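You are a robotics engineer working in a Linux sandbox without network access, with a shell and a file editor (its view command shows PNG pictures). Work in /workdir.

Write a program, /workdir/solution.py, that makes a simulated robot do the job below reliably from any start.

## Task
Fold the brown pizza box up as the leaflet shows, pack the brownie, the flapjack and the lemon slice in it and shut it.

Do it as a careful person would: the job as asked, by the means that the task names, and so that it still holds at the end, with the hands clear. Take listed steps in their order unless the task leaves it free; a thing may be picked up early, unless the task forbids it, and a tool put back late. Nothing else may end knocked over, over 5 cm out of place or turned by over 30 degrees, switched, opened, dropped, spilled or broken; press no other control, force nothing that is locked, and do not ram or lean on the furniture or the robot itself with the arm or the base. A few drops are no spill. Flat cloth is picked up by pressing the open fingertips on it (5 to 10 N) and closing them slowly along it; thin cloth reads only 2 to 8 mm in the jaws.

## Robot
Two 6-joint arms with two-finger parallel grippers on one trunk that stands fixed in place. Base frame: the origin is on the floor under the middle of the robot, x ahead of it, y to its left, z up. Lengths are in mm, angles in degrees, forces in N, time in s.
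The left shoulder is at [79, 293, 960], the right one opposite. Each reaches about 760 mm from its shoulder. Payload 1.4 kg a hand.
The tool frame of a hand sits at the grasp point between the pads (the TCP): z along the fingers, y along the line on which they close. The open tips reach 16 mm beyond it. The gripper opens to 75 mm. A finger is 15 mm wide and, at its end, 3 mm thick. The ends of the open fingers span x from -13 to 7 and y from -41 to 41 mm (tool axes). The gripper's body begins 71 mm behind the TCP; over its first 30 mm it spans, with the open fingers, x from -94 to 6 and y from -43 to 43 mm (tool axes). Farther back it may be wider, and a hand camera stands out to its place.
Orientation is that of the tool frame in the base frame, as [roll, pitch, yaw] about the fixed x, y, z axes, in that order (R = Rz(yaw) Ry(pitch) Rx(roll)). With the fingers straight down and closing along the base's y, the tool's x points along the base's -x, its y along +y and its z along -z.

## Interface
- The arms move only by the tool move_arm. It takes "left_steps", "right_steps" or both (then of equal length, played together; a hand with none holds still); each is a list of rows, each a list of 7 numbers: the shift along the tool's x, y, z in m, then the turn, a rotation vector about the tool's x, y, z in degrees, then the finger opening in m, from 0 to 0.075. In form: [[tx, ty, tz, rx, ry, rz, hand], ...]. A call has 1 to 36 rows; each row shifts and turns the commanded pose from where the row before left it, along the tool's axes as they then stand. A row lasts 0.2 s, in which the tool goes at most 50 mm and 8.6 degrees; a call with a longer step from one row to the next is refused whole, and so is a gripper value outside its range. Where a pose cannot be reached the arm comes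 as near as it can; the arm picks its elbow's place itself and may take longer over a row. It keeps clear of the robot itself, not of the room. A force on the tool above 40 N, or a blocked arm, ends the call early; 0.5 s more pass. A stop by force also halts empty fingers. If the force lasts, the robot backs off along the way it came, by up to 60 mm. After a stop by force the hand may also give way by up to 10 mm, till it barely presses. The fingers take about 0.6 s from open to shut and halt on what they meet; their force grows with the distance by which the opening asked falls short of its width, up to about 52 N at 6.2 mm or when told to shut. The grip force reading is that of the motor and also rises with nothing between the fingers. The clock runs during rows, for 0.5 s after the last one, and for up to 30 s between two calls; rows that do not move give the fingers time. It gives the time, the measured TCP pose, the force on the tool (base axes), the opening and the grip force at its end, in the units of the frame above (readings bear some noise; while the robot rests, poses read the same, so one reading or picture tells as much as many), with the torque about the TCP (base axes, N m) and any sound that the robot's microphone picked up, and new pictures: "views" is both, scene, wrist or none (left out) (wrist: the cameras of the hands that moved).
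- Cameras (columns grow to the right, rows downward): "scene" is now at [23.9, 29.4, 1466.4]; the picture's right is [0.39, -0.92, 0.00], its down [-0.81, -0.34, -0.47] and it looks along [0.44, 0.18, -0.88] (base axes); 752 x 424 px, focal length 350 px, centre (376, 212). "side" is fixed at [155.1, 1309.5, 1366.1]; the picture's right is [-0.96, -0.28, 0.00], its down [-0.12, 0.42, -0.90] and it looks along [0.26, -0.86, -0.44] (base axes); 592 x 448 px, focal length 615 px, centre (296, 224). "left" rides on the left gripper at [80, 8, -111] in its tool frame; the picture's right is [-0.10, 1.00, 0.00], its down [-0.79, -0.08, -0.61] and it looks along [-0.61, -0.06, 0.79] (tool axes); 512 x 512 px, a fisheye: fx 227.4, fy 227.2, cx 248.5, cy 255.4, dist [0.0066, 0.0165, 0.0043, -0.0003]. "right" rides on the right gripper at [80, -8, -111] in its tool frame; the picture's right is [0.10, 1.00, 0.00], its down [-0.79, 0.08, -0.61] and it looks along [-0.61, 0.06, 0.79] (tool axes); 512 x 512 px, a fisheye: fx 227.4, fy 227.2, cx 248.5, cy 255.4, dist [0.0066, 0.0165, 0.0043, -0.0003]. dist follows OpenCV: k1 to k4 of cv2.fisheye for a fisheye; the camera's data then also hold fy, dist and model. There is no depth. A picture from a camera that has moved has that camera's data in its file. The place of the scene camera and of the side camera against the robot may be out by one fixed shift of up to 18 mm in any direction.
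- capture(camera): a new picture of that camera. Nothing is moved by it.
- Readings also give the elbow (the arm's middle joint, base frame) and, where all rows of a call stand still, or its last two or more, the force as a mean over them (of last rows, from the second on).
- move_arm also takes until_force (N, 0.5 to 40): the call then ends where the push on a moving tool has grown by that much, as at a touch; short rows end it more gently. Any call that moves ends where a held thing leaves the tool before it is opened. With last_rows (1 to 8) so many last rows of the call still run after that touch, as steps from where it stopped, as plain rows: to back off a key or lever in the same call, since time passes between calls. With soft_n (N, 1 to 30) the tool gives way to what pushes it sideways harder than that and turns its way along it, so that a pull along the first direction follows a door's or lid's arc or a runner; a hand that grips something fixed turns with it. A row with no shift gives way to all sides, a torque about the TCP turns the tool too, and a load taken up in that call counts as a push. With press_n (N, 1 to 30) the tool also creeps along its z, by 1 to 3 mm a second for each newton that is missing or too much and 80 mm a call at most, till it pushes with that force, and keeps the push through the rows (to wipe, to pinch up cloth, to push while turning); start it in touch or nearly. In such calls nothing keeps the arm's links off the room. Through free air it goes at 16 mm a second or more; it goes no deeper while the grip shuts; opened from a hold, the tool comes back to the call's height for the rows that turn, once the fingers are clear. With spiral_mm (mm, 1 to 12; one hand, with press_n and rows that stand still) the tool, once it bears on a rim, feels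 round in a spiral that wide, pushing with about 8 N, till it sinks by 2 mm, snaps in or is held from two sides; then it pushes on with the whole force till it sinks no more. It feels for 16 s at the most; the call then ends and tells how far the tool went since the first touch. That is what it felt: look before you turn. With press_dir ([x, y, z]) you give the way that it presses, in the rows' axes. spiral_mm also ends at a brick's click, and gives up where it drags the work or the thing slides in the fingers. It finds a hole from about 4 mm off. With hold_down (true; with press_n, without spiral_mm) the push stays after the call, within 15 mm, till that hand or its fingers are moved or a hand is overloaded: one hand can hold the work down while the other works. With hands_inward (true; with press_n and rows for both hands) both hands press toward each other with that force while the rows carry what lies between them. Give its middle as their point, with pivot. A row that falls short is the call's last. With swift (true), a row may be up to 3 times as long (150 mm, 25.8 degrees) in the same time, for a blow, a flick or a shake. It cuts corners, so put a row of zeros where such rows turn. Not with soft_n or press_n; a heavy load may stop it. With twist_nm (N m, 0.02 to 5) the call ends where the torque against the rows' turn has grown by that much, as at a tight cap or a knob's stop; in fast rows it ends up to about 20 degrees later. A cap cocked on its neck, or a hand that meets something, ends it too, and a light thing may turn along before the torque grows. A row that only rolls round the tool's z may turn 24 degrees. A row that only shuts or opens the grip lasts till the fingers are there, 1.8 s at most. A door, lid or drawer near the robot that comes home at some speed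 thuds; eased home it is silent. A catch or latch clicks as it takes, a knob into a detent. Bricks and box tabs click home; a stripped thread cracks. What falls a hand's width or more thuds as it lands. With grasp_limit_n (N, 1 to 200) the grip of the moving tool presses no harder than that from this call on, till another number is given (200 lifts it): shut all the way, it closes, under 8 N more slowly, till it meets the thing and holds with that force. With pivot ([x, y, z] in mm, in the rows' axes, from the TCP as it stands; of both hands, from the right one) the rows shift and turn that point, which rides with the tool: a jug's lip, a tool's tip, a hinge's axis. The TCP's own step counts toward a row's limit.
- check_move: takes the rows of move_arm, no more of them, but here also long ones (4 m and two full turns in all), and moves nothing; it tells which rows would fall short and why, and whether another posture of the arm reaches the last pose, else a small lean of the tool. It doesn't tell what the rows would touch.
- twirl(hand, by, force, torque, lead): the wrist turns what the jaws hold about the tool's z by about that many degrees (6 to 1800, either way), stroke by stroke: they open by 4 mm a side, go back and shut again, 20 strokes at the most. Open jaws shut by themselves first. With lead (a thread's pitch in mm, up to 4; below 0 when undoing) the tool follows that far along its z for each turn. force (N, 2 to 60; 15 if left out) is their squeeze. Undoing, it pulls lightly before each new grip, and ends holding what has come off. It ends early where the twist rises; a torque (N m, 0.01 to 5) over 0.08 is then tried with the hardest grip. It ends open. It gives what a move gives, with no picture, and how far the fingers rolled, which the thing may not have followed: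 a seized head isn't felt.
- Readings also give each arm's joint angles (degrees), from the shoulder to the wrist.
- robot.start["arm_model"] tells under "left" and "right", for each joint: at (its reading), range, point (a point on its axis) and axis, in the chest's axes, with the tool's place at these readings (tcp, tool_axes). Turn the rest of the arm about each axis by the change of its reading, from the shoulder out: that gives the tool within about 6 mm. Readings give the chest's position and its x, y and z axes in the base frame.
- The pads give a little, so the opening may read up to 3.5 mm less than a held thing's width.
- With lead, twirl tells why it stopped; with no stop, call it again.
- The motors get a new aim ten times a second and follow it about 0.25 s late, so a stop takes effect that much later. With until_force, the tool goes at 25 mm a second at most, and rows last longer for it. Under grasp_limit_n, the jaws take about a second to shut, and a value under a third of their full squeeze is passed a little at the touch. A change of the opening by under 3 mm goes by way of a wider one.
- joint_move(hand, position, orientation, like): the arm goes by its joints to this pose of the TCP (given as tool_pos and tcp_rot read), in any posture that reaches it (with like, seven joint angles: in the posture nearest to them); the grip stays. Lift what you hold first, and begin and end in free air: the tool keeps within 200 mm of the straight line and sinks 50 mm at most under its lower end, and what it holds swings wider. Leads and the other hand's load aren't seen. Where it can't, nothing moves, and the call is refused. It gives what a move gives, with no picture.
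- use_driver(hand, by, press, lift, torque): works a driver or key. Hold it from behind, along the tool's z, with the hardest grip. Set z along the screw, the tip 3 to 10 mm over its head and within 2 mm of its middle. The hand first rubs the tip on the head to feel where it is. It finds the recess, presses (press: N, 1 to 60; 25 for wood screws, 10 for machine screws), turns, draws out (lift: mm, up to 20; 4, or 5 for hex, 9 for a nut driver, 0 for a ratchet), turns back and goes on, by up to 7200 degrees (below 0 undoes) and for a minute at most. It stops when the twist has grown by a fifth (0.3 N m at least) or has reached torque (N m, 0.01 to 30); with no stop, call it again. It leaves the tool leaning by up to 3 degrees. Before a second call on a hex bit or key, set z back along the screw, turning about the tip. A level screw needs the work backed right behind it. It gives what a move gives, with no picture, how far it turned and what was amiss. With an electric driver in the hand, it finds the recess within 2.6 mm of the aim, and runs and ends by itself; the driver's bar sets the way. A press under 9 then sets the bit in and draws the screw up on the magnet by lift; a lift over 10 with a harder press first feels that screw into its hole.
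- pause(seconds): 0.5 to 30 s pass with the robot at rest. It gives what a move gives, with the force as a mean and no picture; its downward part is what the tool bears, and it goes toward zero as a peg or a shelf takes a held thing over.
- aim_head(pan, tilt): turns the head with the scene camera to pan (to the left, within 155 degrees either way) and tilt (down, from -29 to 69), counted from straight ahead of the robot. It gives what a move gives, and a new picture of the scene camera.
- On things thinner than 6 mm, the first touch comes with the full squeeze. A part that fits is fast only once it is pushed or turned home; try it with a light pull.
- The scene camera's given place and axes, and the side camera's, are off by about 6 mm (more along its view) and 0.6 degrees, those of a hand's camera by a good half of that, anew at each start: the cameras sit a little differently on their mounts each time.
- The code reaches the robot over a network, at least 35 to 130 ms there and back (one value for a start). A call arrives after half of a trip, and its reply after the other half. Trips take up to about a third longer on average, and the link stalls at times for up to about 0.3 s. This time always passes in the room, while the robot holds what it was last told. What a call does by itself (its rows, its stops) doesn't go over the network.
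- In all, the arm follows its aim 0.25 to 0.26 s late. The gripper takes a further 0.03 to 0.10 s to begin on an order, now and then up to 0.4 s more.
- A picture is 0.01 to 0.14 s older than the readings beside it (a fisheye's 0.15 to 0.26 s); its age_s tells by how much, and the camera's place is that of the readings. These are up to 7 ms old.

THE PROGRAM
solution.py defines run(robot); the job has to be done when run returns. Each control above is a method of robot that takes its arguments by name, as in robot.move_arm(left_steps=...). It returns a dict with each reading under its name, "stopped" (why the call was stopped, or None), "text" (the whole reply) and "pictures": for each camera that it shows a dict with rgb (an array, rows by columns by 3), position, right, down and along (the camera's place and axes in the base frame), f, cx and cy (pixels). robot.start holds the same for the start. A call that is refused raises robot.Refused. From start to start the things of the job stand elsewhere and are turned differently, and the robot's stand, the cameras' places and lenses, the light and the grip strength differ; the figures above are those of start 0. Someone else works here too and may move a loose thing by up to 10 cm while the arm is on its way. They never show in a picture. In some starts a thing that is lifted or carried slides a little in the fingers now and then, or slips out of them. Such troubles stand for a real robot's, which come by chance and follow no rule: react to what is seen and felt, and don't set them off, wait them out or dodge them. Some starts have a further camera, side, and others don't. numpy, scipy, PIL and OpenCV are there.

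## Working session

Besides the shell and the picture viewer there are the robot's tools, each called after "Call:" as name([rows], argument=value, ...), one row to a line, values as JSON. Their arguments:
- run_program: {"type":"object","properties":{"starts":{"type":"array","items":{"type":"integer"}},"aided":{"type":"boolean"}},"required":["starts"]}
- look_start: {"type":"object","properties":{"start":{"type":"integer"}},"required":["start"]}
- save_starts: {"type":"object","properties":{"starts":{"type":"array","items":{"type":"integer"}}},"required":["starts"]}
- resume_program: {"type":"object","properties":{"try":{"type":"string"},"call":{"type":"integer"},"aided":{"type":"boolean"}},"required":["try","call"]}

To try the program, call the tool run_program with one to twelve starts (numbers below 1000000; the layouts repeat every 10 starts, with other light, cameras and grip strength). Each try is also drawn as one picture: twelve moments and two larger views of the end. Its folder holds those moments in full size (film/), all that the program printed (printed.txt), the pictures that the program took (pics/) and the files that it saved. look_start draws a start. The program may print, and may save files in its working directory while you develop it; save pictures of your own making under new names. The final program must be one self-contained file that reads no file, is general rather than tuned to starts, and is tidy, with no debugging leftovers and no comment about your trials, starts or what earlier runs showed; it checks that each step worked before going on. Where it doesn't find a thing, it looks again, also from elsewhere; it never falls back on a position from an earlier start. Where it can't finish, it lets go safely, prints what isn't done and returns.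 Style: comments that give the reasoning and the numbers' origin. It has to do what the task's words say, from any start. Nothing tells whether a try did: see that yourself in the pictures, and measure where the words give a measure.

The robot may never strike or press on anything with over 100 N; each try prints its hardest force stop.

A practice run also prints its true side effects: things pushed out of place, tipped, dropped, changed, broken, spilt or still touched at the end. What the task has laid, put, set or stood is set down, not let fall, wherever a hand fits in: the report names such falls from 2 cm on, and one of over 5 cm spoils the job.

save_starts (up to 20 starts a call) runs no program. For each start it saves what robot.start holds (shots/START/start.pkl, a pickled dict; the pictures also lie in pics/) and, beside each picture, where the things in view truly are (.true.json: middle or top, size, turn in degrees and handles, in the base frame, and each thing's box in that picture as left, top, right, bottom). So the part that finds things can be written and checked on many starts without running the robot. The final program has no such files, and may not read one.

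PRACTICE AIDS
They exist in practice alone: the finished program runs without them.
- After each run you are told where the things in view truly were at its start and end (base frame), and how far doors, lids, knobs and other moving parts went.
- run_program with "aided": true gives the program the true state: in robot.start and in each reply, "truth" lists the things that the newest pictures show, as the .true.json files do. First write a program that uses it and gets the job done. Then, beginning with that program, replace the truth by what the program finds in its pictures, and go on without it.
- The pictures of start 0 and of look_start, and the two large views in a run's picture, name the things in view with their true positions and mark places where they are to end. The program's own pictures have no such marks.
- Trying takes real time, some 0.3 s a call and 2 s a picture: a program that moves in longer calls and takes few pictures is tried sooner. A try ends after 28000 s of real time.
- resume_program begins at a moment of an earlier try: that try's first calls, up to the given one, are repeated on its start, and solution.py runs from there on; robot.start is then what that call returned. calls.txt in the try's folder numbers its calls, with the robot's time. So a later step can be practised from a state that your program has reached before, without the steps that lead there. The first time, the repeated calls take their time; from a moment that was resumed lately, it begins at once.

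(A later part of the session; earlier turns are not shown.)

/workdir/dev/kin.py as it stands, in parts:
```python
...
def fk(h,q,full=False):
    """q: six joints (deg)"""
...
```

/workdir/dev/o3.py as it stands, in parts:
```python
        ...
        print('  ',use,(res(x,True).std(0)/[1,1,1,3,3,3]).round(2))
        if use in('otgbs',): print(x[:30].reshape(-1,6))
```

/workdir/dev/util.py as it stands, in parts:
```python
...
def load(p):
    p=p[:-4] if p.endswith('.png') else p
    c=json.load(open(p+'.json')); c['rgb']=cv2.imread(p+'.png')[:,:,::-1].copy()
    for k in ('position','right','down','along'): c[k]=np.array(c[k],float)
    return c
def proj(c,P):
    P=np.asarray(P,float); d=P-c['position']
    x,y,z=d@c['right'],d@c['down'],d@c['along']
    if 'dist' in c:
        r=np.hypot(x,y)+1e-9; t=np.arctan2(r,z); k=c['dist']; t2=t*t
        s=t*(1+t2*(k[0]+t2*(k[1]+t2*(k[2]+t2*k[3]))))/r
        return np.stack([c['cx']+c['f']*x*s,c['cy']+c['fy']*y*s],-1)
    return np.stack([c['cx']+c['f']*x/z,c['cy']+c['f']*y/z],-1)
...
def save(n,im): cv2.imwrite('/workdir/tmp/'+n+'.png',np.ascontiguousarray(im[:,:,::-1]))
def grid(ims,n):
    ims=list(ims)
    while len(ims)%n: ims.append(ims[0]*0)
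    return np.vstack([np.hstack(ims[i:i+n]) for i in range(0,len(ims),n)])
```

```bash
cd /workdir/dev; sed -i "s/for use in .*/for use in ('otB','otsB','otgsB','otgbsB','otgbseB'):/; s/if use in('otgbs',): print(x\[:30\].reshape(-1,6))/if use=='otgsB': print(x.reshape(-1,6)[[0,1,2,4,6]])/" o3.py; python3 o3.py | head -34; sed -n 25,34p ../runs/004_start4/log.txt; python3 -c "
from util import *
L=pickle.load(open('../runs/004_start4/cal.pkl','rb'))
for r in L:
    if r['h']+'_mean force' not in r: print([l for l in r['text'].split('\n') if 'reach' in l or 'row' in l])
"
```

```text
3 left 20 fric [[0.2, 0.9, 0.84, 0.66, 0.71, 0.64], [-0.03, -0.07, 0.26, -0.6, -0.01, -0.02]]
   otB [1.13 1.11 0.73 0.29 0.31 0.39]
   otsB [0.89 1.08 0.58 0.21 0.19 0.21]
   otgsB [0.82 0.96 0.52 0.19 0.18 0.18]
[[-1.07 -0.38  0.58  3.61  0.28 -1.77]
 [ 2.61  0.52 -3.11  0.29 -0.16  1.37]
 [-0.    0.06 -0.07  0.7   0.78  8.35]
 [-0.17 -0.07 -0.04 -0.2  -0.19 -0.24]
 [10.56 -8.62 -0.42 -0.07 -0.67 -1.31]]
   otgbsB [0.8  0.86 0.49 0.22 0.18 0.19]
   otgbseB [0.75 0.87 0.48 0.21 0.17 0.17]
3 right 19 fric [[0.04, 1.12, 0.6, 0.75, 0.7, 0.75], [-0.03, 0.06, -0.24, -0.07, 0.11, -0.07]]
   otB [0.94 0.95 0.6  0.24 0.17 0.3 ]
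   otsB [0.63 0.81 0.54 0.15 0.12 0.16]
   otgsB [0.62 0.75 0.47 0.15 0.1  0.16]
[[-0.19  0.66  0.8  -1.5  -0.46  1.82]
 [ 4.95 -0.84 -3.15  0.    0.21  2.47]
 [-0.    0.03 -0.08  0.47  0.   -3.06]
 [-0.15 -0.03  0.02 -0.1  -0.26 -0.26]
 [-1.85 -2.08  6.96 -0.41 -1.05  0.18]]
   otgbsB [0.6  0.68 0.43 0.16 0.1  0.17]
   otgbseB [0.6  0.61 0.42 0.16 0.11 0.16]
4 left 20 fric [[0.19, 0.46, 0.68, 0.76, 0.77, 0.69], [-0.14, 0.16, -0.06, -0.2, -0.16, -0.24]]
   otB [0.98 1.04 0.66 0.18 0.26 0.34]
   otsB [0.73 0.85 0.63 0.14 0.2  0.19]
   otgsB [0.68 0.82 0.64 0.12 0.15 0.17]
[[-0.11  0.09  1.04  1.09  1.67  1.02]
 [-2.46 -0.78  0.93 -0.41 -0.04 -0.42]
 [-0.    0.04 -0.11  0.65  0.9   8.48]
 [-0.17  0.01  0.04 -0.09 -0.15 -0.27]
 [ 5.97 -3.86  3.51  0.02 -1.11 -0.54]]
   otgbsB [0.68 0.81 0.64 0.12 0.14 0.17]
   otgbseB [0.67 0.71 0.58 0.12 0.13 0.17]
4 right 3 fric [[1.2, 1.28, 0.12, -0.44, 1.83, -2.02], [-0.2, 1.67, -1.83, -0.2, 1.37, -2.02]]
CMD right [442.   43.5 843.5] err [-5.8 -4.9  2.8] [-0.5  0.9  0.5] dq [-0.1 -1.3  1.1  1.1 -0.6 -0.4] [-3.5, -4.6, 0.3] None 62.5
CMD right [286.6  40.7 836.5] err [ 0.3 -3.7 -6.7] [-2.   0.6 -0.1] dq [-0.1  1.1 -0.9  1.7  0.6 -0.3] [3.7, 4.0, -0.7] None 64.7
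CMD right [325.3  74.1 812.8] err [ 4.2 -2.   6.3] [ 0.  -0.7 -1.1] dq [-0.3 -1.1  0.3 -0.1  0.7  0.8] [-3.7, -5.0, 0.2] None 68.3
CMD right [398.6  55.8 834. ] err [ 0.7 -1.7 -4.4] [ 0.   1.3 -0. ] dq [-0.6  0.4 -0.2  0.6 -1.3  0.1] [1.7, 2.4, -1.0] None 70.9
CMD right [448.8   1.6 904.4] err [ 1.5 -2.1  4.7] [-0.1 -1.4  0.4] dq [-0.1 -1.   0.7 -0.5  0.7 -0.8] [-7.0, -3.8, -0.7] None 74.3
CMD right [321.5 151.2 813.9] err [-3.2  4.2  5.3] [ 1.4  0.3 -0.2] dq [ 0.2 -1.2  1.  -0.8 -0.8  0.6] [-4.6, -8.6, -0.2] None 77.0
CMD right [274.5 -10.2 872.8] err [-0.9 -0.3 -6.2] [-1.4  0.1  0.4] dq [ 0.5  1.3 -0.6  0.4  0.8  0. ] [2.8, 3.0, -0.2] None 79.0
CMD right [264.  211.9 870.4] err [-5.  -2.8  6.2] [-0.3  0.4  0.5] dq [ 0.3 -1.   0.1  1.3 -0.4 -0.1] [-3.2, -6.9, 0.5] None 81.2
CMD right [255.8 -21.  885.2] err [-0.6  8.  -1.2] [0.5 0.4 1. ] dq [ 0.4  1.1 -1.  -0.5 -0.7 -0.3] [0.8, 3.6, 0.3] None 84.0
CMD right [279.9  76.1 826.8] err [ -1.8 -13.1   6.1] [ 2.5  1.4 -8.1] dq [-0.4 -2.   1.   1.6  1.4  8.1] [0.2, -5.2, 1.0] None 88.0
["right hand out of reach, approached as far as the arm can: row 17 (row 17: the arm would meet the robot's body; short by 6.0 mm and 7.0 degrees)"]
```

```bash
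cd /workdir/dev; cat > o4.py <<'EOF'
from util import *
from kin import *
D=pickle.load(open('../tmp/cal.pkl','rb'))
for s in (3,4):
  for h in ('left','right'):
    d=[r for r in D if r['s']==s and r['h']==h][:(10 if (s,h)==(4,'right') else 20)][:-1]
    T=[];E=[]
    for r in d:
        p,R,P,A=fk(h,r['q'],True)
        T.append([A[i]@(np.cross((p-P[i])/1000,r['F'])+r['T']) for i in range(6)]); E.append(r['qc']-r['q'])
    T=np.array(T);E=np.array(E)
    o=[np.linalg.lstsq(np.c_[np.radians(E[:,i]),np.ones(len(d))],T[:,i],rcond=None) for i in range(6)]
    print(s,h,np.array([a[0] for a in o]).T.round(2).tolist(),np.sqrt([a[1][0]/len(d) for a in o]))
    if h=='left' and s==3: print(np.c_[E,T][:8])
EOF
python3 o4.py
```

```text
3 left [[-15.42, 21.46, -75.42, 53.74, -4.77, -4.88], [-0.09, 0.22, 0.78, 0.93, 0.02, -0.01]] [0.31 0.43 0.82 0.83 0.14 0.14]
[[ 0.31  0.61  0.93 -1.5   0.75  0.66 -0.32 -0.7  -0.69 -0.26  0.04 -0.02]
 [ 0.76  0.61 -0.45  0.21 -0.69 -0.16  0.09  0.35  1.41  0.93  0.06 -0.01]
 [ 0.25  1.17 -0.74  0.37  0.81 -0.86 -0.62  0.63  1.67  1.14  0.09  0.27]
 [ 0.22  1.2  -1.26  0.87 -0.8  -0.39  0.09  1.04  2.05  1.62  0.08  0.33]
 [-0.1  -1.68  1.33 -1.33  0.89  0.65  0.54 -0.09 -1.42 -0.98 -0.31 -0.22]
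 [-0.34  0.79 -0.01  0.06 -0.49  0.47 -0.35  0.62  1.82  1.19  0.03  0.11]
 [-0.8   0.17  0.65 -1.01 -0.69  0.21  0.21  1.07  2.2   1.59 -0.11  0.14]
 [-0.77 -1.48  1.16 -0.71 -1.21 -1.31  0.06 -0.17 -1.25 -0.85 -0.05 -0.04]]
3 right [[11.73, 17.45, -80.93, 10.1, -0.41, -3.21], [0.03, 0.19, 0.06, 0.41, -0.03, 0.03]] [0.57 0.5  0.89 1.16 0.18 0.16]
4 left [[-7.32, 25.51, -85.73, 15.68, -1.43, -3.78], [0.0, 0.04, 0.2, 0.41, -0.02, -0.01]] [0.24 0.33 0.57 0.79 0.12 0.11]
4 right [[-6.79, 27.94, -117.91, 26.29, -7.78, -8.73], [0.06, 0.22, 0.45, 0.74, -0.01, 0.01]] [0.36 0.26 0.65 1.23 0.14 0.12]
```

```bash
cd /workdir/dev; cat > a_core.py <<'EOF'
import cv2
import numpy as np
from scipy.ndimage import gaussian_filter, map_coordinates
from scipy.optimize import least_squares
from scipy.spatial.transform import Rotation

HANDS = ('left', 'right')
SIDE = {'left': 1.0, 'right': -1.0}
UP = np.array([0.0, 0.0, 1.0])
TABLE = 740.0


class Failed(Exception):
    """A step did not work and cannot be put right."""


# ---------------------------------------------------------------- geometry

def vec(*a):
    return np.array(a, float)


def unit(v):
    v = np.asarray(v, float)
    return v / np.linalg.norm(v)


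def turn(v):
    """Rotation matrix of a rotation vector in degrees."""
    return cv2.Rodrigues(np.radians(np.asarray(v, float)))[0]


def turn_of(R):
    return np.degrees(Rotation.from_matrix(R).as_rotvec())


def cosd(a):
    return np.cos(np.radians(a))


def sind(a):
    return np.sin(np.radians(a))


def frame(z, x):
    """Tool axes with the fingers along z and the camera as near to x as can be."""
    z = unit(z)
    x = unit(np.asarray(x, float) - z * np.dot(x, z))
    return np.c_[x, np.cross(z, x), z]


# The arm's links, from arm_model with all joints turned back to zero.
RANGE = np.array([[-148, 173], [-88, 118], [2, 175], [-88, 88], [2, 178], [-118, 118]], float)
UPPER, FORE, KINK = 264.0, np.hypot(60, 245), np.degrees(np.arctan2(60, 245))


def links(hand, q):
    """Points on the six joint axes, the axes, and the TCP's pose, for a faultless arm."""
    s = SIDE[hand]
    steps = [(60, 300 * s, 960), (20, 0, 0), (0, 0, 264), (-60, 0, 245), (0, 0, 74), (0, 0, 0)]
    axes = [(0, 0, -s), (0, 1, 0), (0, 1, 0), (0, 1, 0), (-s, 0, 0), (0, 1, 0)]
    p, R, P, A = np.zeros(3), np.eye(3), [], []
    for step, axis, angle in zip(steps, axes, q):
        p = p + R @ step
        P.append(p)
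        A.append(R @ axis)
        R = R @ turn(np.multiply(axis, angle))
    return (np.array(P), np.array(A), p + R @ (44, -166.3 * s, 0),
            R @ np.array([[1, 0, 0], [0, 0, -s], [0, s, 0]]))


def joints_for(hand, p, R):
    """Elbow-up joint angles for a TCP pose, and the room left to the nearest limit (degrees or mm)."""
    s, x, z = SIDE[hand], R[:, 0], R[:, 2]
    w = p - 166.3 * z - 44 * x - (60, 300 * s, 960)
    swing = np.arctan2(w[1], w[0])
    out = vec(np.cos(swing), np.sin(swing), 0)
    pitch = np.arctan2(z @ out, z[2]) % (2 * np.pi)
    r, h = w @ out - 20 - 74 * np.sin(pitch), w[2] - 74 * np.cos(pitch)
    bend = np.arccos(np.clip((r * r + h * h - UPPER ** 2 - FORE ** 2) / (2 * UPPER * FORE), -1, 1))
    lean = np.arctan2(r, h) - np.arctan2(FORE * np.sin(bend), UPPER + FORE * np.cos(bend))
    x0 = np.cos(pitch) * out - np.sin(pitch) * UP
    q = np.degrees([-s * swing, lean, bend, pitch - lean - bend,
                    np.arccos(np.clip(s * (z[0] * out[1] - z[1] * out[0]), -1, 1)),
                    -s * np.arctan2(np.cross(x0, x) @ z, x0 @ x)]) + vec(0, 0, KINK, -KINK, 0, 0)
    return q, min((q - RANGE[:, 0]).min(), (RANGE[:, 1] - q).min(), UPPER + FORE - np.hypot(r, h))


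# ---------------------------------------------------------------- the arms

TIP = vec(0, 0, 16)                                   # middle of the fingers' ends, from the TCP
PLAY = vec(0.17, 0.0, 0.0, 0.13, 0.22, 0.26)          # half the gears' backlash, degrees
STIFF = np.radians(vec(80, 80, 80, 10, 10, 10))       # joint stiffness, N m a degree
BASE_MIDDLE = vec(400, 0, 800)


class Arm:
    """One arm: how it differs from a faultless one, its friction, and what it was last told.

    All poses outside this class are true poses of the fingers' ends ("the tip")."""

    def __init__(self, hand, reading):
        self.hand = hand
        self.fault = np.zeros(18)      # joint zeros (6), shift and turn of the base (6) and of the camera (6)
        self.fingers = np.zeros(3)     # where the camera sees the tip, against where it should be
        self.drag = np.array([[0.4, 1.2, 1.1, 0.8, 0.7, 0.6]] * 2)   # lag by friction, going down and going up
        self.way = np.zeros(6)         # the way that each joint last went
        self.gap = 75.0
        self.read(reading)
        self.told = self.q.copy()
        self.aim = self.pose()
        self.aim_q = self.q.copy()
        self.push = np.zeros(3)

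    def read(self, reading):
        """The pose reads finer than the joint angles, so the joints are taken from it."""
        R = Rotation.from_euler('xyz', reading[self.hand + '_tcp_rot'], degrees=True).as_matrix()
        self.q = joints_for(self.hand, vec(*reading[self.hand + '_tool_pos']), R)[0]
        self.force = vec(*reading.get(self.hand + '_mean force', reading[self.hand + '_contact_force']))
        self.opening = reading[self.hand + '_finger_gap']

    def mount(self, q, way, fault):
        """True pose of the tool frame that the camera's data refer to."""
        _, _, p, R = links(self.hand, q + fault[:6] - PLAY * way)
        B = turn(fault[9:12])
        p, R = B @ (p - BASE_MIDDLE) + BASE_MIDDLE + fault[6:9], B @ R
        return p + R @ fault[12:15], R @ turn(fault[15:18])

    def pose(self, q=None):
        p, R = self.mount(self.q if q is None else q, self.way, self.fault)
        return p + R @ (TIP + self.fingers), R

    def solve(self, p, R):
        """Joint readings (backlash aside) that bring the tip to a pose, and the room left."""
        f = self.fault
        Rf = R @ turn(f[15:18]).T
        pf = p - R @ (TIP + self.fingers) - Rf @ f[12:15]
        B = turn(f[9:12])
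        q, room = joints_for(self.hand, B.T @ (pf - f[6:9] - BASE_MIDDLE) + BASE_MIDDLE, B.T @ Rf)
        q = q - f[:6]
        return q, min(room, (q - RANGE[:, 0]).min(), (RANGE[:, 1] - q).min())

    def order(self, p, R, push):
        """The joint order that brings the tip to a pose: past it by each joint's friction,
        and by the give of the soft joints under the force that the tip is to exert."""
        q, room = self.solve(p, R)
        if room < 0:
            raise Failed('the %s hand cannot reach %s' % (self.hand, np.round(p)))
        step = q - self.aim_q
        self.way = np.clip(self.way + step / 0.12, -1, 1)
        self.aim, self.aim_q, self.push = (p, R), q, push
        P, A, tcp, axes = links(self.hand, q)
        give = np.cross(A, (tcp + axes @ TIP - P) / 1000) @ push / STIFF
        return q + self.way * (PLAY + np.where(self.way > 0, self.drag[1], self.drag[0])) + give

    def rows_to(self, q, gap):
        """Rows from the last order to a new one; one row, unless that would be too long."""
        _, _, p0, R0 = links(self.hand, self.told)
        _, _, p1, R1 = links(self.hand, q)
        spin = turn_of(R0.T @ R1)
        self.told, self.gap = q, gap
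        return R0.T @ (p1 - p0), spin, gap


def cut_rows(shift, spin, gap, n):
    return [[*(turn(spin * i / n).T @ shift / n / 1000), *(spin / n), gap / 1000] for i in range(n)]


class Way:
    """A pose on a hand's way. speed is in mm a row; push is the force that the tip is to exert."""

    def __init__(self, p, R, gap=None, speed=35.0, push=(0, 0, 0)):
        self.p, self.R, self.gap, self.speed, self.push = vec(*p), R, gap, speed, vec(*push)


class Body:
    """Moves the hands along ways given in true coordinates."""

    def __init__(self, robot):
        self.robot = robot
        self.last = robot.start
        self.arms = {h: Arm(h, robot.start) for h in HANDS}
        self.heard = ''

    def call(self, name, **args):
        reply = getattr(self.robot, name)(**args)
        if 'left_tool_pos' in reply:
            self.last = reply
            for arm in self.arms.values():
                arm.read(reply)
        self.heard += ' '.join(line for line in reply['text'].split('\n') if 'sound' in line or 'hear' in line)
        return reply

    def orders(self, hand, ways):
        arm, out = self.arms[hand], []
        gap = arm.gap
        for w in ways:
            (p0, R0), push0, gap0 = arm.aim, arm.push, gap
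            gap = gap if w.gap is None else w.gap
            spin = turn_of(R0.T @ w.R)
            n = int(np.ceil(max(np.linalg.norm(w.p - p0) / w.speed, np.linalg.norm(spin) / min(7.0, 2.5 + w.speed / 4),
                                np.linalg.norm(w.push - push0) / 3.0, abs(gap - gap0) / 25.0, 1)))
            for t in np.arange(1, n + 1) / n:
                out.append((arm.order(p0 + (w.p - p0) * t, R0 @ turn(spin * t), push0 + (w.push - push0) * t),
                            gap0 + (gap - gap0) * t))
        return out

    def play(self, orders, rest=1):
        """Sends joint orders as rows, both hands in step."""
        rows = {h: [] for h in orders}
        for i in range(max(len(o) for o in orders.values()) + rest):
            legs = {h: self.arms[h].rows_to(*o[min(i, len(o) - 1)]) for h, o in orders.items()}
            n = max(int(max(np.linalg.norm(s) / 49.0, np.linalg.norm(r) / 8.4)) + 1 for s, r, _ in legs.values())
            for h in orders:
                rows[h] += cut_rows(*legs[h], n)
        total = len(next(iter(rows.values())))
        size = int(np.ceil(total / np.ceil(total / 36)))
        for i in range(0, total, size):
            reply = self.call('move_arm', **{h + '_steps': r[i:i + size] for h, r in rows.items()})
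            if reply['stopped'] or 'out of reach' in reply['text']:
                for h in orders:
                    arm = self.arms[h]
                    arm.told, arm.aim, arm.aim_q, arm.push = arm.q.copy(), arm.pose(), arm.q.copy(), np.zeros(3)
                raise Failed('a move was cut short: %s' % (reply['stopped'] or [
                    line for line in reply['text'].split('\n') if 'out of reach' in line]))

    def move(self, rest=1, **ways):
        self.play({h: self.orders(h, w if isinstance(w, list) else [w]) for h, w in ways.items()}, rest)

    def miss(self, hand):
        arm = self.arms[hand]
        return arm.pose()[0] - arm.aim[0]

    def settle(self, *hands, within=1.0):
        """In free air: nudges each joint that has stuck short of its aim, or slid past it."""
        for _ in range(3):
            orders = {}
            for h in hands:
                arm = self.arms[h]
                if np.linalg.norm(self.miss(h)) < within:
                    continue
                left = arm.aim_q + PLAY * arm.way - arm.q
                q = arm.told.copy()
                for j in np.nonzero(abs(left) > 0.06)[0]:
                    s = np.sign(left[j])
                    if (arm.told[j] - arm.q[j]) * s > 0.6 * arm.drag[int(s > 0), j]:
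                        q[j] += left[j]
                    else:
                        q[j] = arm.aim_q[j] + s * (PLAY[j] + 0.9 * arm.drag[int(s > 0), j])
                    arm.way[j] = s
                orders[h] = [(q, arm.gap)]
            if not orders:
                return
            before = {h: self.arms[h].q.copy() for h in orders}
            self.play(orders, rest=0)
            for h in orders:
                self.learn_drag(h, before[h], 0.08)

    def learn_drag(self, hand, before, least):
        """A joint that has just crept toward its order lags it by exactly its friction."""
        arm = self.arms[hand]
        for j in range(6):
            s = np.sign(arm.q[j] - before[j])
            lag = (arm.told[j] - arm.q[j]) * s
            if abs(arm.q[j] - before[j]) > least and s == arm.way[j] and 0 < lag < 2.5:
                arm.drag[int(s > 0), j] += 0.35 * (lag - arm.drag[int(s > 0), j])
EOF
cat > b_box.py <<'EOF'


# ---------------------------------------------------------------- the box

CARD = 2.9
BASE_W, BASE_L, WALL = 91.6, 96.6, 53.0


def whole(half):
    return half + [(-x, y) for x, y in half[::-1]]


def make_panels():
    """The flat blank in its own frame: x across, y from the front wall to the lid, z up from
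    the card's middle. Each panel: its parent, a point on its crease, the crease's axis (a
    positive turn folds it up), and its outline, anticlockwise."""
    P = {'base': (None, (0, 0), (0, 0), whole([(91.6, -96.6), (91.6, 96.6)])),
         'front': ('base', (0, -96.6), (-1, 0), whole([(91.6, -149.6), (91.6, -96.6)])),
         'top': ('front', (0, -149.6), (-1, 0), whole([(88.5, -156.5), (88.5, -149.6)])),
         'inner': ('top', (0, -156.5), (-1, 0), whole([(34, -207.6), (34, -210.7), (68, -210.7), (68, -207.6),
                                                      (86.7, -207.6), (88.5, -156.5)])),
         'back': ('base', (0, 96.6), (1, 0), whole([(90.3, 96.6), (90.3, 149.5)])),
         'lid': ('back', (0, 149.5), (1, 0), whole([(87, 149.5), (87, 333)])),
         'flap': ('lid', (0, 333), (1, 0), whole([(82.4, 333), (70.8, 378.8)]))}
    for name, s in (('+', 1), ('-', -1)):
        def own(points):
            return [(s * x, y) for x, y in points][::s]
        P['side' + name] = ('base', (91.6 * s, 0), (0, -s), own([(91.6, -93.1), (144.8, -93.1), (144.8, 93.1), (91.6, 93.1)]))
        P['front ear' + name] = ('side' + name, (0, -93.1), (-1, 0),
                                 own([(93.5, -153.2), (133.2, -153.2), (142.9, -133.7), (142.9, -93.1), (93.5, -93.1)]))
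        P['back ear' + name] = ('side' + name, (0, 93.1), (1, 0),
                                own([(93.5, 93.1), (142.9, 93.1), (142.9, 133.7), (133.2, 153.4), (93.5, 153.4)]))
        P['wing' + name] = ('lid', (87 * s, 0), (0, -s), own([(87, 156), (99, 160.5), (111, 169), (122.5, 185),
                                                              (132.5, 205), (132.5, 310), (87, 326.8)]))
    return {n: (parent, vec(*at, 0), vec(*axis, 0), np.c_[np.array(line, float), np.zeros(len(line))])
            for n, (parent, at, axis, line) in P.items()}


PANELS = make_panels()
CREASES = [n for n in PANELS if n != 'base']


def panel_poses(angles):
    """Each panel's turn and shift from the flat blank, in the box's frame."""
    out = {'base': (np.eye(3), np.zeros(3))}
    for name in CREASES:
        parent, at, axis, _ = PANELS[name]
        R, t = out[parent]
        Q = turn(axis * angles[name])
        out[name] = (R @ Q, R @ (at - Q @ at) + t)
    return out


class Box:
    """Where the box lies on the table and how far each crease is folded."""

    def __init__(self, x, y, yaw):
        self.place = vec(x, y, yaw)
        self.angles = dict.fromkeys(CREASES, 0.0)

    @property
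    def R(self):
        return turn(UP * self.place[2])

    def at(self, *p):
        """A point of the box's frame in the room."""
        return vec(*self.place[:2], TABLE + CARD / 2) + self.R @ vec(*p)

    def local(self, p):
        return (p - self.at(0, 0, 0)) @ self.R


def edge_samples(step=6.0):
    """Points along the panels' free edges: panel, place and outward direction in the flat blank."""
    names, points, normals = [], [], []
    for name, (parent, _, _, line) in PANELS.items():
        joined = [n for n in PANELS if PANELS[n][0] == name] + ([name] if parent else [])
        for a, b in zip(line, np.roll(line, -1, 0)):
            length = np.linalg.norm(b - a)
            if length < 12 or any(np.linalg.norm(np.cross(np.array([a, b]) - PANELS[n][1], PANELS[n][2])) < 0.1
                                  for n in joined):
                continue
            for t in np.linspace(3.5, length - 3.5, max(2, int(length / step))):
                names.append(name)
                points.append(a + (b - a) * t / length)
                normals.append(np.cross(b - a, UP) / length)
    return np.array(names), np.array(points), np.array(normals)


EDGE_PANEL, EDGE_AT, EDGE_OUT = edge_samples()
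EOF
cat > t1.py <<'EOF'
from util import *
import sys
ims=[]
for s in range(20):
    d=pickle.load(open(f'../shots/{s}/start.pkl','rb'))
    ims.append(d['pictures']['left']['rgb'][205:265,165:335])
save('a',cv2.resize((grid(ims,4)*1.6).clip(0,255).astype(np.uint8),None,fx=2.3,fy=2.3,interpolation=cv2.INTER_CUBIC))
c=d['pictures']['left']
import a_core as A
for h in ('left','right'):
    c=d['pictures'][h]; R=A.Rotation.from_euler('xyz',d[h+'_tcp_rot'],degrees=True).as_matrix(); p=np.array(d[h+'_tool_pos'])
    print(R.T@(c['position']-p),(R.T@np.c_[c['right'],c['down'],c['along']]).round(4).tolist(),c['f'],c['cx'],c['cy'])
    print([proj(c,p+R@[x,y,16]) for x in (0,7) for y in (-39,39)])
print([(pickle.load(open(f'../shots/{s}/start.pkl','rb'))['pictures']['left']['cx']) for s in range(20)])
EOF
python3 t1.py
```

```text
[  79.82    7.73 -110.25] [[-0.0977, -0.787, -0.6091], [0.9952, -0.0769, -0.0604], [0.0007, -0.612, 0.7908]] 227.4 248.5 255.4
[array([191.72, 239.47]), array([307.44, 229.96]), array([189.29, 230.78]), array([307.91, 220.77])]
[  80.4    -7.43 -110.7 ] [[0.0984, -0.7874, -0.6085], [0.9951, 0.0772, 0.0611], [-0.0012, -0.6115, 0.7912]] 227.4 248.5 255.4
[array([189.12, 230.44]), array([304.34, 239.91]), array([188.65, 221.3 ]), array([306.75, 231.27])]
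[248.5, 248.5, 248.5, 248.5, 248.5, 248.5, 248.5, 248.5, 248.5, 248.5, 248.5, 248.5, 248.5, 248.5, 248.5, 248.5, 248.5, 248.5, 248.5, 248.5]
```

View /workdir/tmp/a.png

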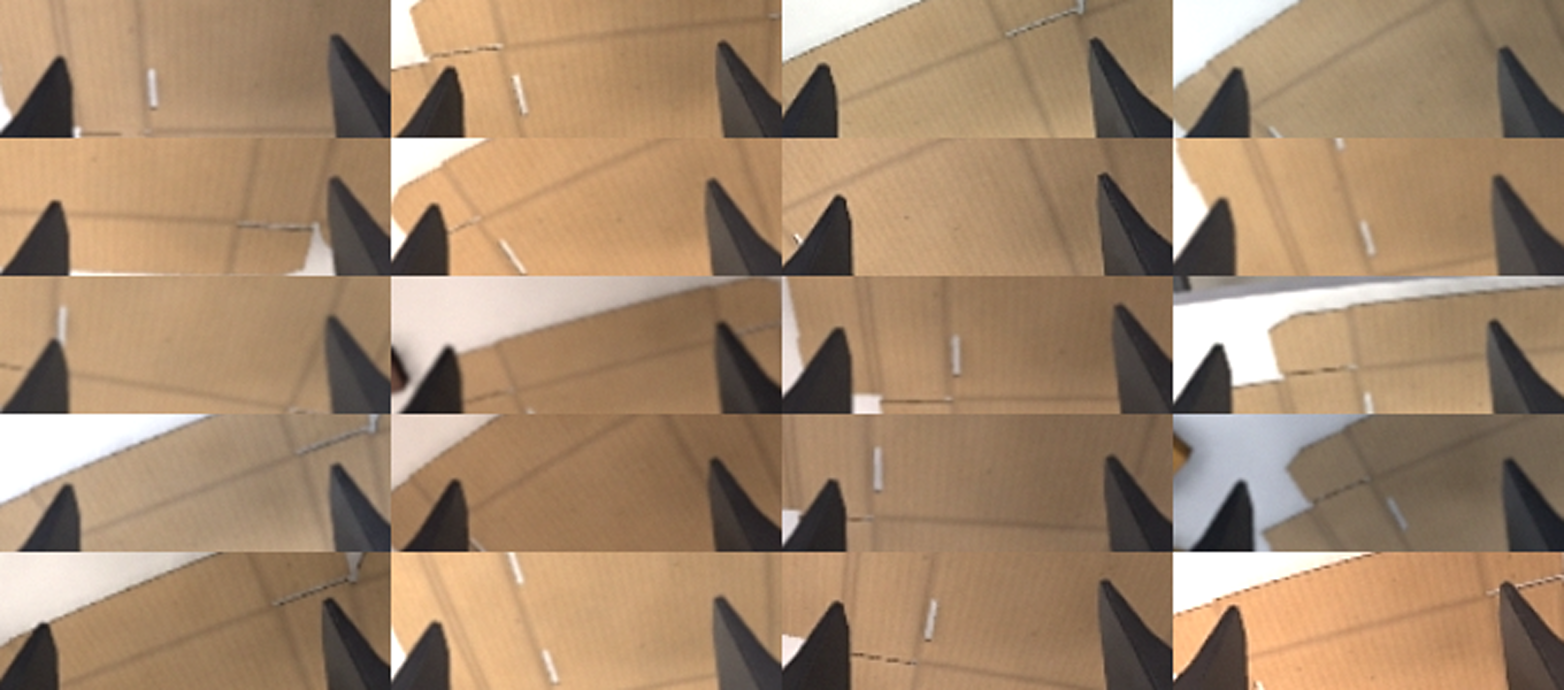

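```bash
cd /workdir/dev; cat > c_see.py <<'EOF'


# ---------------------------------------------------------------- seeing

class View:
    """A picture with its camera's place p and axes R (columns: right, down, along)."""

    def __init__(self, picture):
        self.lens = {k: v for k, v in picture.items() if k in ('f', 'fy', 'cx', 'cy', 'dist')}
        self.p = vec(*picture['position'])
        self.R = Rotation.from_matrix(np.c_[picture['right'], picture['down'], picture['along']]).as_matrix()
        self.rgb = gaussian_filter(np.asarray(picture['rgb'], np.float32), (0.6, 0.6, 0))
        # The log of red over blue: a colour cast shifts it by the same amount everywhere.
        self.warmth = np.log((self.rgb[..., 0] + 4) / (self.rgb[..., 2] + 4))

    def pixels(self, P, change=None):
        p, R = (self.p, self.R) if change is None else (self.p + change[:3], turn(change[3:]) @ self.R)
        x, y, z = np.moveaxis((P - p) @ R, -1, 0)
        L = self.lens
        if 'dist' in L:
            r = np.hypot(x, y) + 1e-9
            t = np.arctan2(r, z)
            s = t * np.polyval([*L['dist'][::-1], 1], t * t) / r
        else:
            s = 1 / np.maximum(z, 1e-3)
        return np.stack([L['cx'] + L['f'] * x * s, L['cy'] + L.get('fy', L['f']) * y * s], -1)

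    def ray(self, u, v):
        L = self.lens
        x, y = (u - L['cx']) / L['f'], (v - L['cy']) / L.get('fy', L['f'])
        if 'dist' not in L:
            return self.R @ unit((x, y, 1))
        t = r = np.hypot(x, y) + 1e-9
        for _ in range(12):
            t = r / np.polyval([*L['dist'][::-1], 1], t * t)
        return self.R @ vec(np.sin(t) * x / r, np.sin(t) * y / r, np.cos(t))

    def shows(self, uv):
        h, w = self.warmth.shape
        ok = (uv[..., 0] > 4) & (uv[..., 0] < w - 5) & (uv[..., 1] > 4) & (uv[..., 1] < h - 5)
        if 'dist' in self.lens:
            ok &= np.hypot(uv[..., 0] - self.lens['cx'], uv[..., 1] - self.lens['cy']) < 248
        return ok

    def shift(self, change):
        self.p, self.R = self.p + change[:3], turn(change[3:]) @ self.R


def sample(image, uv):
    return map_coordinates(image, [uv[..., 1], uv[..., 0]], order=1, mode='nearest')


def across(view, P, along, out, change=None):
    """Pixels of edge points, and the unit direction across each edge, outward, in the picture."""
    uv = view.pixels(P, change)
    t = view.pixels(P + along, change) - uv
    m = np.c_[t[:, 1], -t[:, 0]] / (np.linalg.norm(t, axis=1)[:, None] + 1e-9)
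    return uv, m * np.where(np.sum(m * (view.pixels(P + out, change) - uv), 1) < 0, -1, 1)[:, None]


def peak(score, offsets):
    """Where each row of scores is highest, between samples, and how high."""
    k, rows = score.argmax(1), np.arange(len(score))
    inner = k.clip(1, score.shape[1] - 2)
    a, b, c = score[rows, inner - 1], score[rows, inner], score[rows, inner + 1]
    return offsets[inner] + 0.25 * (a - c) / np.minimum(a - 2 * b + c, -1e-6), np.where(k == inner, b, 0)


def outline_steps(view, uv, m, reach):
    """Looks across each edge for the step from brown card to the paler, greyer table."""
    s = np.arange(-reach - 3, reach + 3.01, 0.5)
    X = uv[:, None] + s[None, :, None] * m[:, None]
    warm, blue = sample(view.warmth, X), sample(view.rgb[..., 2], X)
    score = ((blue[:, 7:-5] - blue[:, 5:-7]) * (warm[:, :-12] - warm[:, 12:] > 0.2)
             * (blue[:, 12:] > 1.25 * blue[:, :-12]))
    d, height = peak(score, s[6:-6])
    return uv + d[:, None] * m, (height > 2) & view.shows(uv)


def fit_camera(view, box, first=22):
    """Moves a camera until the flat blank's outline falls on its picture. Returns the fit's
    information matrix, or None where the outline is not there."""
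    out = EDGE_OUT @ box.R.T
    P = EDGE_AT @ box.R.T + box.at(0, 0, 0)
    P[:, 2] += np.where(np.sum((view.p - P) * out, 1) > 0, -CARD / 2, CARD / 2)   # a near edge shows its foot
    prior = vec(20, 20, 20, 6, 6, 6) / 0.3
    x = np.zeros(6)
    for reach in [r for r in (30, 22, 14, 8, 5, 3) if r <= first]:
        uv, m = across(view, P, np.cross(UP, out), out, x)
        found, ok = outline_steps(view, uv, m, reach)
        fit = least_squares(lambda x: np.r_[np.sum((view.pixels(P[ok], x) - found[ok]) * m[ok], 1), x / prior],
                            x, loss='cauchy', f_scale=max(0.5, reach / 6))
        x = fit.x
    if np.sum(abs(fit.fun[:-6]) < 0.7) < max(60, 0.65 * ok.sum()):
        return None
    view.shift(x)
    return fit.jac.T @ fit.jac


def tip_offset(view, p, R, gap):
    """How far the fingers' ends lie from where the camera's data put them (tool axes).
    Each finger's end is the topmost point of a dark shape; it is the corner at x = 7."""
    rays = []
    half = gap / 2 + 1.5
    for s in (-1, 1):
        guess = view.pixels(p + R @ vec(7, s * half, 16))
        u, v = np.meshgrid(np.arange(-14, 14, 0.25), np.arange(-14, 14, 0.25))
        grey = sample(view.rgb[..., 0], np.stack([u + guess[0], v + guess[1]], -1))
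        dark, light = np.percentile(grey, 3), np.median(grey[:40])
        shape = grey < (dark + light) / 2
        count, label = cv2.connectedComponents(shape.astype(np.uint8))
        if light < 1.7 * dark or not shape[-1].any():
            return None
        shape = label == np.bincount(label[-1][shape[-1]]).argmax()
        top = np.nonzero(shape.any(1))[0][0]
        if top < 4 or top > 96:
            return None
        rays.append(view.ray(guess[0] + u[top:top + 4][shape[top:top + 4]].mean(), guess[1] + v[top, 0]))
    far = np.linalg.lstsq(np.c_[-rays[0], rays[1]], 2 * half * R[:, 1], rcond=None)[0]
    return R.T @ (view.p + (far[0] * rays[0] + far[1] * rays[1]) / 2 - p) - vec(7, 0, 16)


# How far an arm's faults may be expected to go: joint zeros, base, camera (degrees and mm).
FAULT_SIZE = vec(1.5, 1.5, 1.5, 2.5, 2, 2.5, 6, 6, 6, 1, 1, 1, 4, 4, 4, 1, 1, 2)


def calibrate(arms, box, sightings):
    """Fits both arms' faults and the blank's place to the hand cameras' views of the blank."""
    def misfit(x):
        seen, out = Box(*x[36:]), []
        for hand, q, way, (lens_p, lens_R), (p_in_box, R_in_box), weight in sightings:
            p, R = arms[hand].mount(q, way, x[:18] if hand == 'left' else x[18:36])
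            out.append(weight @ np.r_[p + R @ lens_p - seen.at(*p_in_box), turn_of(R @ lens_R @ (seen.R @ R_in_box).T)])
        return np.r_[np.ravel(out), x[:36] / np.tile(FAULT_SIZE, 2), (x[36:] - box.place) / 30]

    fit = least_squares(misfit, np.r_[arms['left'].fault, arms['right'].fault, box.place], loss='soft_l1', f_scale=2)
    arms['left'].fault, arms['right'].fault, box.place = fit.x[:18], fit.x[18:36], fit.x[36:]
    return fit.fun[:-39].reshape(-1, 6)
EOF
cat > d_job0.py <<'EOF'


# ---------------------------------------------------------------- the job

def heading(deg):
    return vec(cosd(deg), sind(deg), 0)


def hand_axes(hand, p, out=0.0, aside=0.0, roll=0.0):
    """Fingers down at p, leaning away from the shoulder by `out`, to the left by `aside`, and rolled."""
    e = unit((np.asarray(p) - (60, 300 * SIDE[hand], 0)) * (1, 1, 0))
    z = np.tan(np.radians(out)) * e + np.tan(np.radians(aside)) * np.cross(UP, e) - UP
    return frame(z, -e) @ turn(UP * roll)


class Eyes(Body):
    """Adds the cameras."""

    def hand_view(self, hand):
        """A picture from a hand's camera, placed by what is known of the arm's faults."""
        arm = self.arms[hand]
        view = View(self.call('capture', camera=hand)['pictures'][hand])
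        _, _, p, R = links(hand, arm.q)
        view.mount = R.T @ (view.p - p), R.T @ view.R
        p, R = arm.mount(arm.q, arm.way, arm.fault)
        view.p, view.R, view.tool = p + R @ view.mount[0], R @ view.mount[1], (p, R)
        return view

    def park_way(self, hand):
        p = vec(270, 430 * SIDE[hand], 960)
        return Way(p, hand_axes(hand, p, 5), speed=45)

    def survey(self):
        """Each hand looks at the flat blank from several postures; that gives the arms' faults."""
        sightings = []
        for hand in HANDS:
            arm, tips = self.arms[hand], []
            s = SIDE[hand]
            for dx, dy, z, out, aside, roll in ((-60, 60, 150, 5, 0, 0), (-20, -40, 100, 30, -20, 50),
                                               (20, 40, 90, 35, 20, 0), (-40, 100, 110, 10, 20, -50),
                                               (-80, 0, 90, -5, -15, -20), (-50, -60, 120, 25, 10, 60)):
                p = self.box.at(dx, s * dy + 30, z)
                for lean in np.arange(out, 60, 4):
                    R = hand_axes(hand, p, lean, s * aside, s * roll)
                    if arm.solve(p, R)[1] > 12:
                        break
                    p = p - 8 * unit((p - (60, 300 * s, 0)) * (1, 1, 0))
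                self.move(**{hand: Way(p, R, 75)}, rest=2)
                view = self.hand_view(hand)
                tip = tip_offset(view, *view.tool, arm.opening)
                if tip is not None:
                    tips.append(tip)
                info = fit_camera(view, self.box)
                LOG(hand, 'tip', tip, 'fit', info is not None)
                if info is None:
                    continue
                # A picture's own scatter (half a pixel), and what the arm's model cannot follow.
                spread = np.linalg.inv(info) * 0.25 + np.diag(vec(0.4, 0.4, 0.4, 0.1, 0.1, 0.1) ** 2)
                sightings.append((hand, arm.q.copy(), arm.way.copy(), view.mount,
                                  (self.box.local(view.p), self.box.R.T @ view.R),
                                  np.linalg.inv(np.linalg.cholesky(spread))))
                if len(sightings) % 6 == 1:
                    keep = self.box.place.copy()
                    calibrate(self.arms, self.box, sightings)
                    self.refresh()
            arm.fingers = np.median(tips, 0)
            self.refresh()
            self.move(**{hand: [Way(arm.aim[0] + 50 * UP, arm.aim[1]), self.park_way(hand)]})
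        r = calibrate(self.arms, self.box, sightings)
        self.refresh()
        LOG('resid', r.std(0), 'box', self.box.place, [(a.fault, a.fingers) for a in self.arms.values()])

    def refresh(self):
        """After a change in an arm's model: the same joints now mean another pose."""
        for arm in self.arms.values():
            arm.aim = arm.pose(arm.aim_q + PLAY * arm.way)
EOF
cat > z_dev.py <<'EOF'


import pickle, base64, copy, traceback, time
np.set_printoptions(precision=1, suppress=True, linewidth=220)
_log = None
def LOG(*a):
    global _log
    if _log is None: _log = open('log.txt', 'w')
    print(*[round(float(x), 1) if isinstance(x, (float, np.floating)) else x for x in a], file=_log, flush=True)
TRUE_NAMES = {'left side': 'side-', 'right side': 'side+', 'left front ear': 'front ear-', 'right front ear': 'front ear+',
              'left back ear': 'back ear-', 'right back ear': 'back ear+', 'front wall': 'front', 'wall top': 'top',
              'inner wall': 'inner', 'back wall': 'back', 'lid': 'lid', 'lid flap': 'flap', 'left lid wing': 'wing-', 'right lid wing': 'wing+'}
class Counted:
    def __init__(s, robot, n):
        s._r, s.n, s.start, s.Refused, s.truth, s.fresh, s.truths = robot, n, robot.start, robot.Refused, {}, set(), {}
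        s.take(robot.start)
    def take(s, r):
        if r.get('truth'):
            s.fresh = set()
            for t in r['truth']:
                n = t['name'].replace('brown pizza box', '').strip() or 'box'
                n = TRUE_NAMES.get(n, n); s.truth[n] = t; s.fresh.add(n)
    def __getattr__(s, k):
        f = getattr(s._r, k)
        def g(**a):
            r = f(**a); s.n += 1; s.take(r)
            ex = [l for l in r['text'].split('\n') if not l.startswith(('left_', 'right_', 'time_s', 'chest', 'head', 'left joints', 'right joints'))]
            if ex and k == 'move_arm': LOG('   #', s.n, ex)
            return r
        return g
def show(j, tag='', cam=None):
    """logs the truth"""
    r = j.robot
    if cam: j.call('capture', camera=cam)
    b = r.truth.get('box')
    LOG('T', r.n, tag, b and (b['centre'], b['yaw'], b['tilt']), {n: round(t['now']) for n, t in r.truth.items() if 'now' in t and n in r.fresh and abs(t['now']) > .5})
def where(j, h, tag=''):
    a = j.arms[h]
    LOG(' ', j.robot.n, tag, h[0], 'at', j.box.local(a.pose()[0]), 'miss', j.miss(h) @ j.box.R, 'lag', a.told - a.q, 'F', a.force @ j.box.R, 'gap', a.opening)
def mark(j, name):
    d = {k: v for k, v in j.__dict__.items() if k not in ('robot', 'last')}
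    def plain(v):
        if isinstance(v, (Arm, Box)): return ('OBJ', type(v).__name__, plain(v.__dict__))
        if isinstance(v, dict): return {k: plain(x) for k, x in v.items()}
        return v
    pickle.dump((j.robot.n, plain(d), j.robot.truth), open('mark_%s.pkl' % name.replace(' ', '_'), 'wb'))
    LOG('== MARK', name, 'call', j.robot.n, 't', j.last['time_s'])
def make(cls, robot):
    if RESUME is None: return cls(Counted(robot, 0))
    n, d, truth = pickle.loads(base64.b64decode(RESUME))
    def obj(v):
        if isinstance(v, tuple) and len(v) == 3 and isinstance(v[0], str) and v[0] == 'OBJ':
            o = object.__new__(globals()[v[1]]); o.__dict__.update(obj(v[2])); return o
        if isinstance(v, dict): return {k: obj(x) for k, x in v.items()}
        return v
    j = object.__new__(cls); j.__dict__.update(obj(d)); j.robot = Counted(robot, n); j.last = robot.start
    j.robot.truth = {**truth, **j.robot.truth}
    return j
EOF
cat > ../mk <<'EOF'
#!/usr/bin/env python3
# mk [-r RUN MARK] files... : joins dev files into solution.py
import sys,pickle,base64,py_compile,glob
a=sys.argv[1:]; res=None
if a[0]=='-r':
    f=glob.glob(f'/workdir/runs/{a[1]}*/mark_{a[2]}.pkl')[0]; b=open(f,'rb').read(); res=base64.b64encode(b).decode(); print('resume',f.split('/')[3],'call',pickle.loads(b)[0]); a=a[3:]
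s=''.join(open('/workdir/dev/'+f).read() for f in ['a_core.py','b_box.py','c_see.py','d_job0.py']+a[:-1]+['z_dev.py']+a[-1:])
s+='\nRESUME = %r\n'%res
open('/workdir/solution.py','w').write(s); py_compile.compile('/workdir/solution.py',doraise=True)
EOF
cat > e.py <<'EOF'
def run(robot):
    j = make(Eyes, robot)
    t = j.robot.truth['box']
    j.box = Box(*t['centre'][:2], t['yaw'])
    j.move(left=j.park_way('left'), right=j.park_way('right'))
    j.survey()
    mark(j, 'cal')
    b = j.box
    for h, X, Y, out in (('left', -30, 60, 0), ('right', -30, -60, 35)):
        p = b.at(X, Y, 1.5); R = hand_axes(h, p, out)
        j.move(**{h: [Way(p + 60 * UP, R, 0), Way(p + 10 * UP, R, speed=10)]}); where(j, h)
        for i in range(2): j.settle(h); where(j, h, 'settled')
        for dz in (6, 3, 0, -3, -6):
            j.move(**{h: Way(p + dz * UP, R, speed=3)}, rest=2); where(j, h, dz)
        for f in (3, 6, 10, 15):
            j.move(**{h: Way(p, R, push=-f * UP)}, rest=2); where(j, h, 'push %d' % f)
        j.move(**{h: [Way(p, R), Way(p + 80 * UP, R), j.park_way(h)]})
        LOG(j.arms[h].drag)
EOF
../mk e.py
```

```text
(no output)
```

Call:
run_program(starts=[4], aided=true)

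```text
start 4: the program crashed; ended at 43 s after 24 calls; force stops 0; side effects: none; picture: runs/005_start4/film.png
truly, at the start (base frame, mm): brown pizza box middle [389.0, 133.0, 741.0], turned -11.0 degrees; brownie middle [327.0, -165.0, 750.0], turned 137.0 degrees; brown pizza box inside top [389.0, 135.0, 743.0], turned -11.0 degrees; flapjack middle [475.0, -177.0, 750.0], turned 128.0 degrees; lemon slice middle [594.0, -144.0, 750.0], turned 126.0 degrees; brown pizza box left side middle [273.0, 156.0, 741.0], turned to 0.0 degrees (shut 90.0, open 0.0); brown pizza box back wall middle [412.0, 254.0, 741.0], turned to -0.0 degrees (shut 90.0, open 0.0); brown pizza box left back ear middle [296.0, 276.0, 741.0], turned to 0.0 degrees (shut 90.0, open 0.0); brown pizza box right side middle [505.0, 110.0, 741.0], turned to 0.0 degrees (shut 90.0, open 0.0); brown pizza box front wall middle [365.0, 12.0, 741.0], turned to -0.0 degrees (shut 90.0, open 0.0); brown pizza box left front ear middle [249.0, 35.0, 741.0], turned to -0.0 degrees (shut 90.0, open 0.0); brown pizza box right back ear middle [528.0, 230.0, 741.0], turned to 0.0 degrees (shut 90.0, open 0.0); brown pizza box wall top middle [359.0, -17.0, 741.0], turned to -0.0 degrees (shut 90.0, open 0.0); brown pizza box lid middle [435.0, 370.0, 741.0], turned to 0.0 degrees (shut 90.0, open 0.0); brown pizza box left lid wing middle [330.0, 394.0, 741.0], turned to 0.0 degrees (shut 90.0, open 0.0); brown pizza box inner wall middle [353.0, -46.0, 741.0], turned to -0.0 degrees (shut 90.0, open 0.0)
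truly, at the end (base frame, mm): brown pizza box middle [389.0, 133.0, 741.0], turned -11.0 degrees; brownie middle [327.0, -165.0, 750.0], turned 137.0 degrees; brown pizza box inside top [389.0, 135.0, 743.0], turned -11.0 degrees; flapjack middle [475.0, -177.0, 750.0], turned 128.0 degrees; lemon slice middle [594.0, -144.0, 750.0], turned 126.0 degrees; brown pizza box left side middle [273.0, 156.0, 741.0], turned to 0.0 degrees (shut 90.0, open 0.0); brown pizza box left front ear middle [249.0, 35.0, 741.0], turned to -0.0 degrees (shut 90.0, open 0.0); brown pizza box front wall middle [365.0, 12.0, 741.0], turned to -0.0 degrees (shut 90.0, open 0.0); brown pizza box left back ear middle [296.0, 276.0, 741.0], turned to 0.0 degrees (shut 90.0, open 0.0); brown pizza box wall top middle [359.0, -17.0, 741.0], turned to -0.0 degrees (shut 90.0, open 0.0); brown pizza box back wall middle [412.0, 254.0, 741.0], turned to -0.0 degrees (shut 90.0, open 0.0); brown pizza box inner wall middle [353.0, -46.0, 741.0], turned to -0.0 degrees (shut 90.0, open 0.0); brown pizza box right side middle [505.0, 110.0, 741.0], turned to 0.0 degrees (shut 90.0, open 0.0); brown pizza box left lid wing middle [330.0, 394.0, 741.0], turned to 0.0 degrees (shut 90.0, open 0.0); brown pizza box right front ear middle [481.0, -10.0, 741.0], turned to -0.0 degrees (shut 90.0, open 0.0); brown pizza box right back ear middle [528.0, 230.0, 741.0], turned to 0.0 degrees (shut 90.0, open 0.0)
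truly, parts that move: brown pizza box left side turns from 90 (shut) to 0 (open) degrees: 0 at the start, 0 to 0 on the way, 0 at the end; brown pizza box back wall turns from 90 (shut) to 0 (open) degrees: -0 at the start, -0 to -0 on the way, -0 at the end; brown pizza box left back ear turns from 90 (shut) to 0 (open) degrees: 0 at the start, 0 to 0 on the way, 0 at the end; brown pizza box right side turns from 90 (shut) to 0 (open) degrees: 0 at the start, 0 to 0 on the way, 0 at the end; brown pizza box front wall turns from 90 (shut) to 0 (open) degrees: -0 at the start, -0 to -0 on the way, -0 at the end; brown pizza box left front ear turns from 90 (shut) to 0 (open) degrees: -0 at the start, -0 to -0 on the way, -0 at the end; brown pizza box right back ear turns from 90 (shut) to 0 (open) degrees: 0 at the start, 0 to 0 on the way, 0 at the end; brown pizza box wall top turns from 90 (shut) to 0 (open) degrees: -0 at the start, -0 to -0 on the way, -0 at the end
Traceback (most recent call last):
  File "solution.py", line 634, in run
    j.survey()
    ~~~~~~~~^^
  File "solution.py", line 542, in survey
    self.move(**{hand: Way(p, R, 75)}, rest=2)
    ~~~~~~~~~^^^^^^^^^^^^^^^^^^^^^^^^^^^^^^^^^
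  File "solution.py", line 228, in move
    self.play({h: self.orders(h, w if isinstance(w, list) else [w]) for h, w in ways.items()}, rest)
                  ~~~~~~~~~~~^^^^^^^^^^^^^^^^^^^^^^^^^^^^^^^^^^^^^^
  File "solution.py", line 204, in orders
    out.append((arm.order(p0 + (w.p - p0) * t, R0 @ turn(spin * t), push0 + (w.push - push0) * t),
                ~~~~~~~~~^^^^^^^^^^^^^^^^^^^^^^^^^^^^^^^^^^^^^^^^^^^^^^^^^^^^^^^^^^^^^^^^^^^^^^^^
  File "solution.py", line 148, in order
    raise Failed('the %s hand cannot reach %s' % (self.hand, np.round(p)))
<run_path>.Failed: the right hand cannot reach [320. 188. 846.]
```

```bash
cd /workdir; cat $(ls -d runs/* | tail -1)/log.txt
```

```text
left tip [ 1.7  1.8 -3.3] fit True
left tip [ 2.1  1.4 -3.8] fit True
left tip [ 1.9  1.4 -3.7] fit True
left tip [ 1.4  1.2 -3.6] fit True
left tip [ 1.   1.8 -4.1] fit True
left tip [ 2.5  1.1 -3.4] fit True
right tip [ 0.4 -4.2  6. ] fit True
right tip [ 0.  -4.2  6. ] fit True
right tip [ 6.1 -7.7 -4.5] fit True
right tip [ 0.6 -4.7  5.4] fit True
right tip [ 0.3 -4.4  5.9] fit True
```

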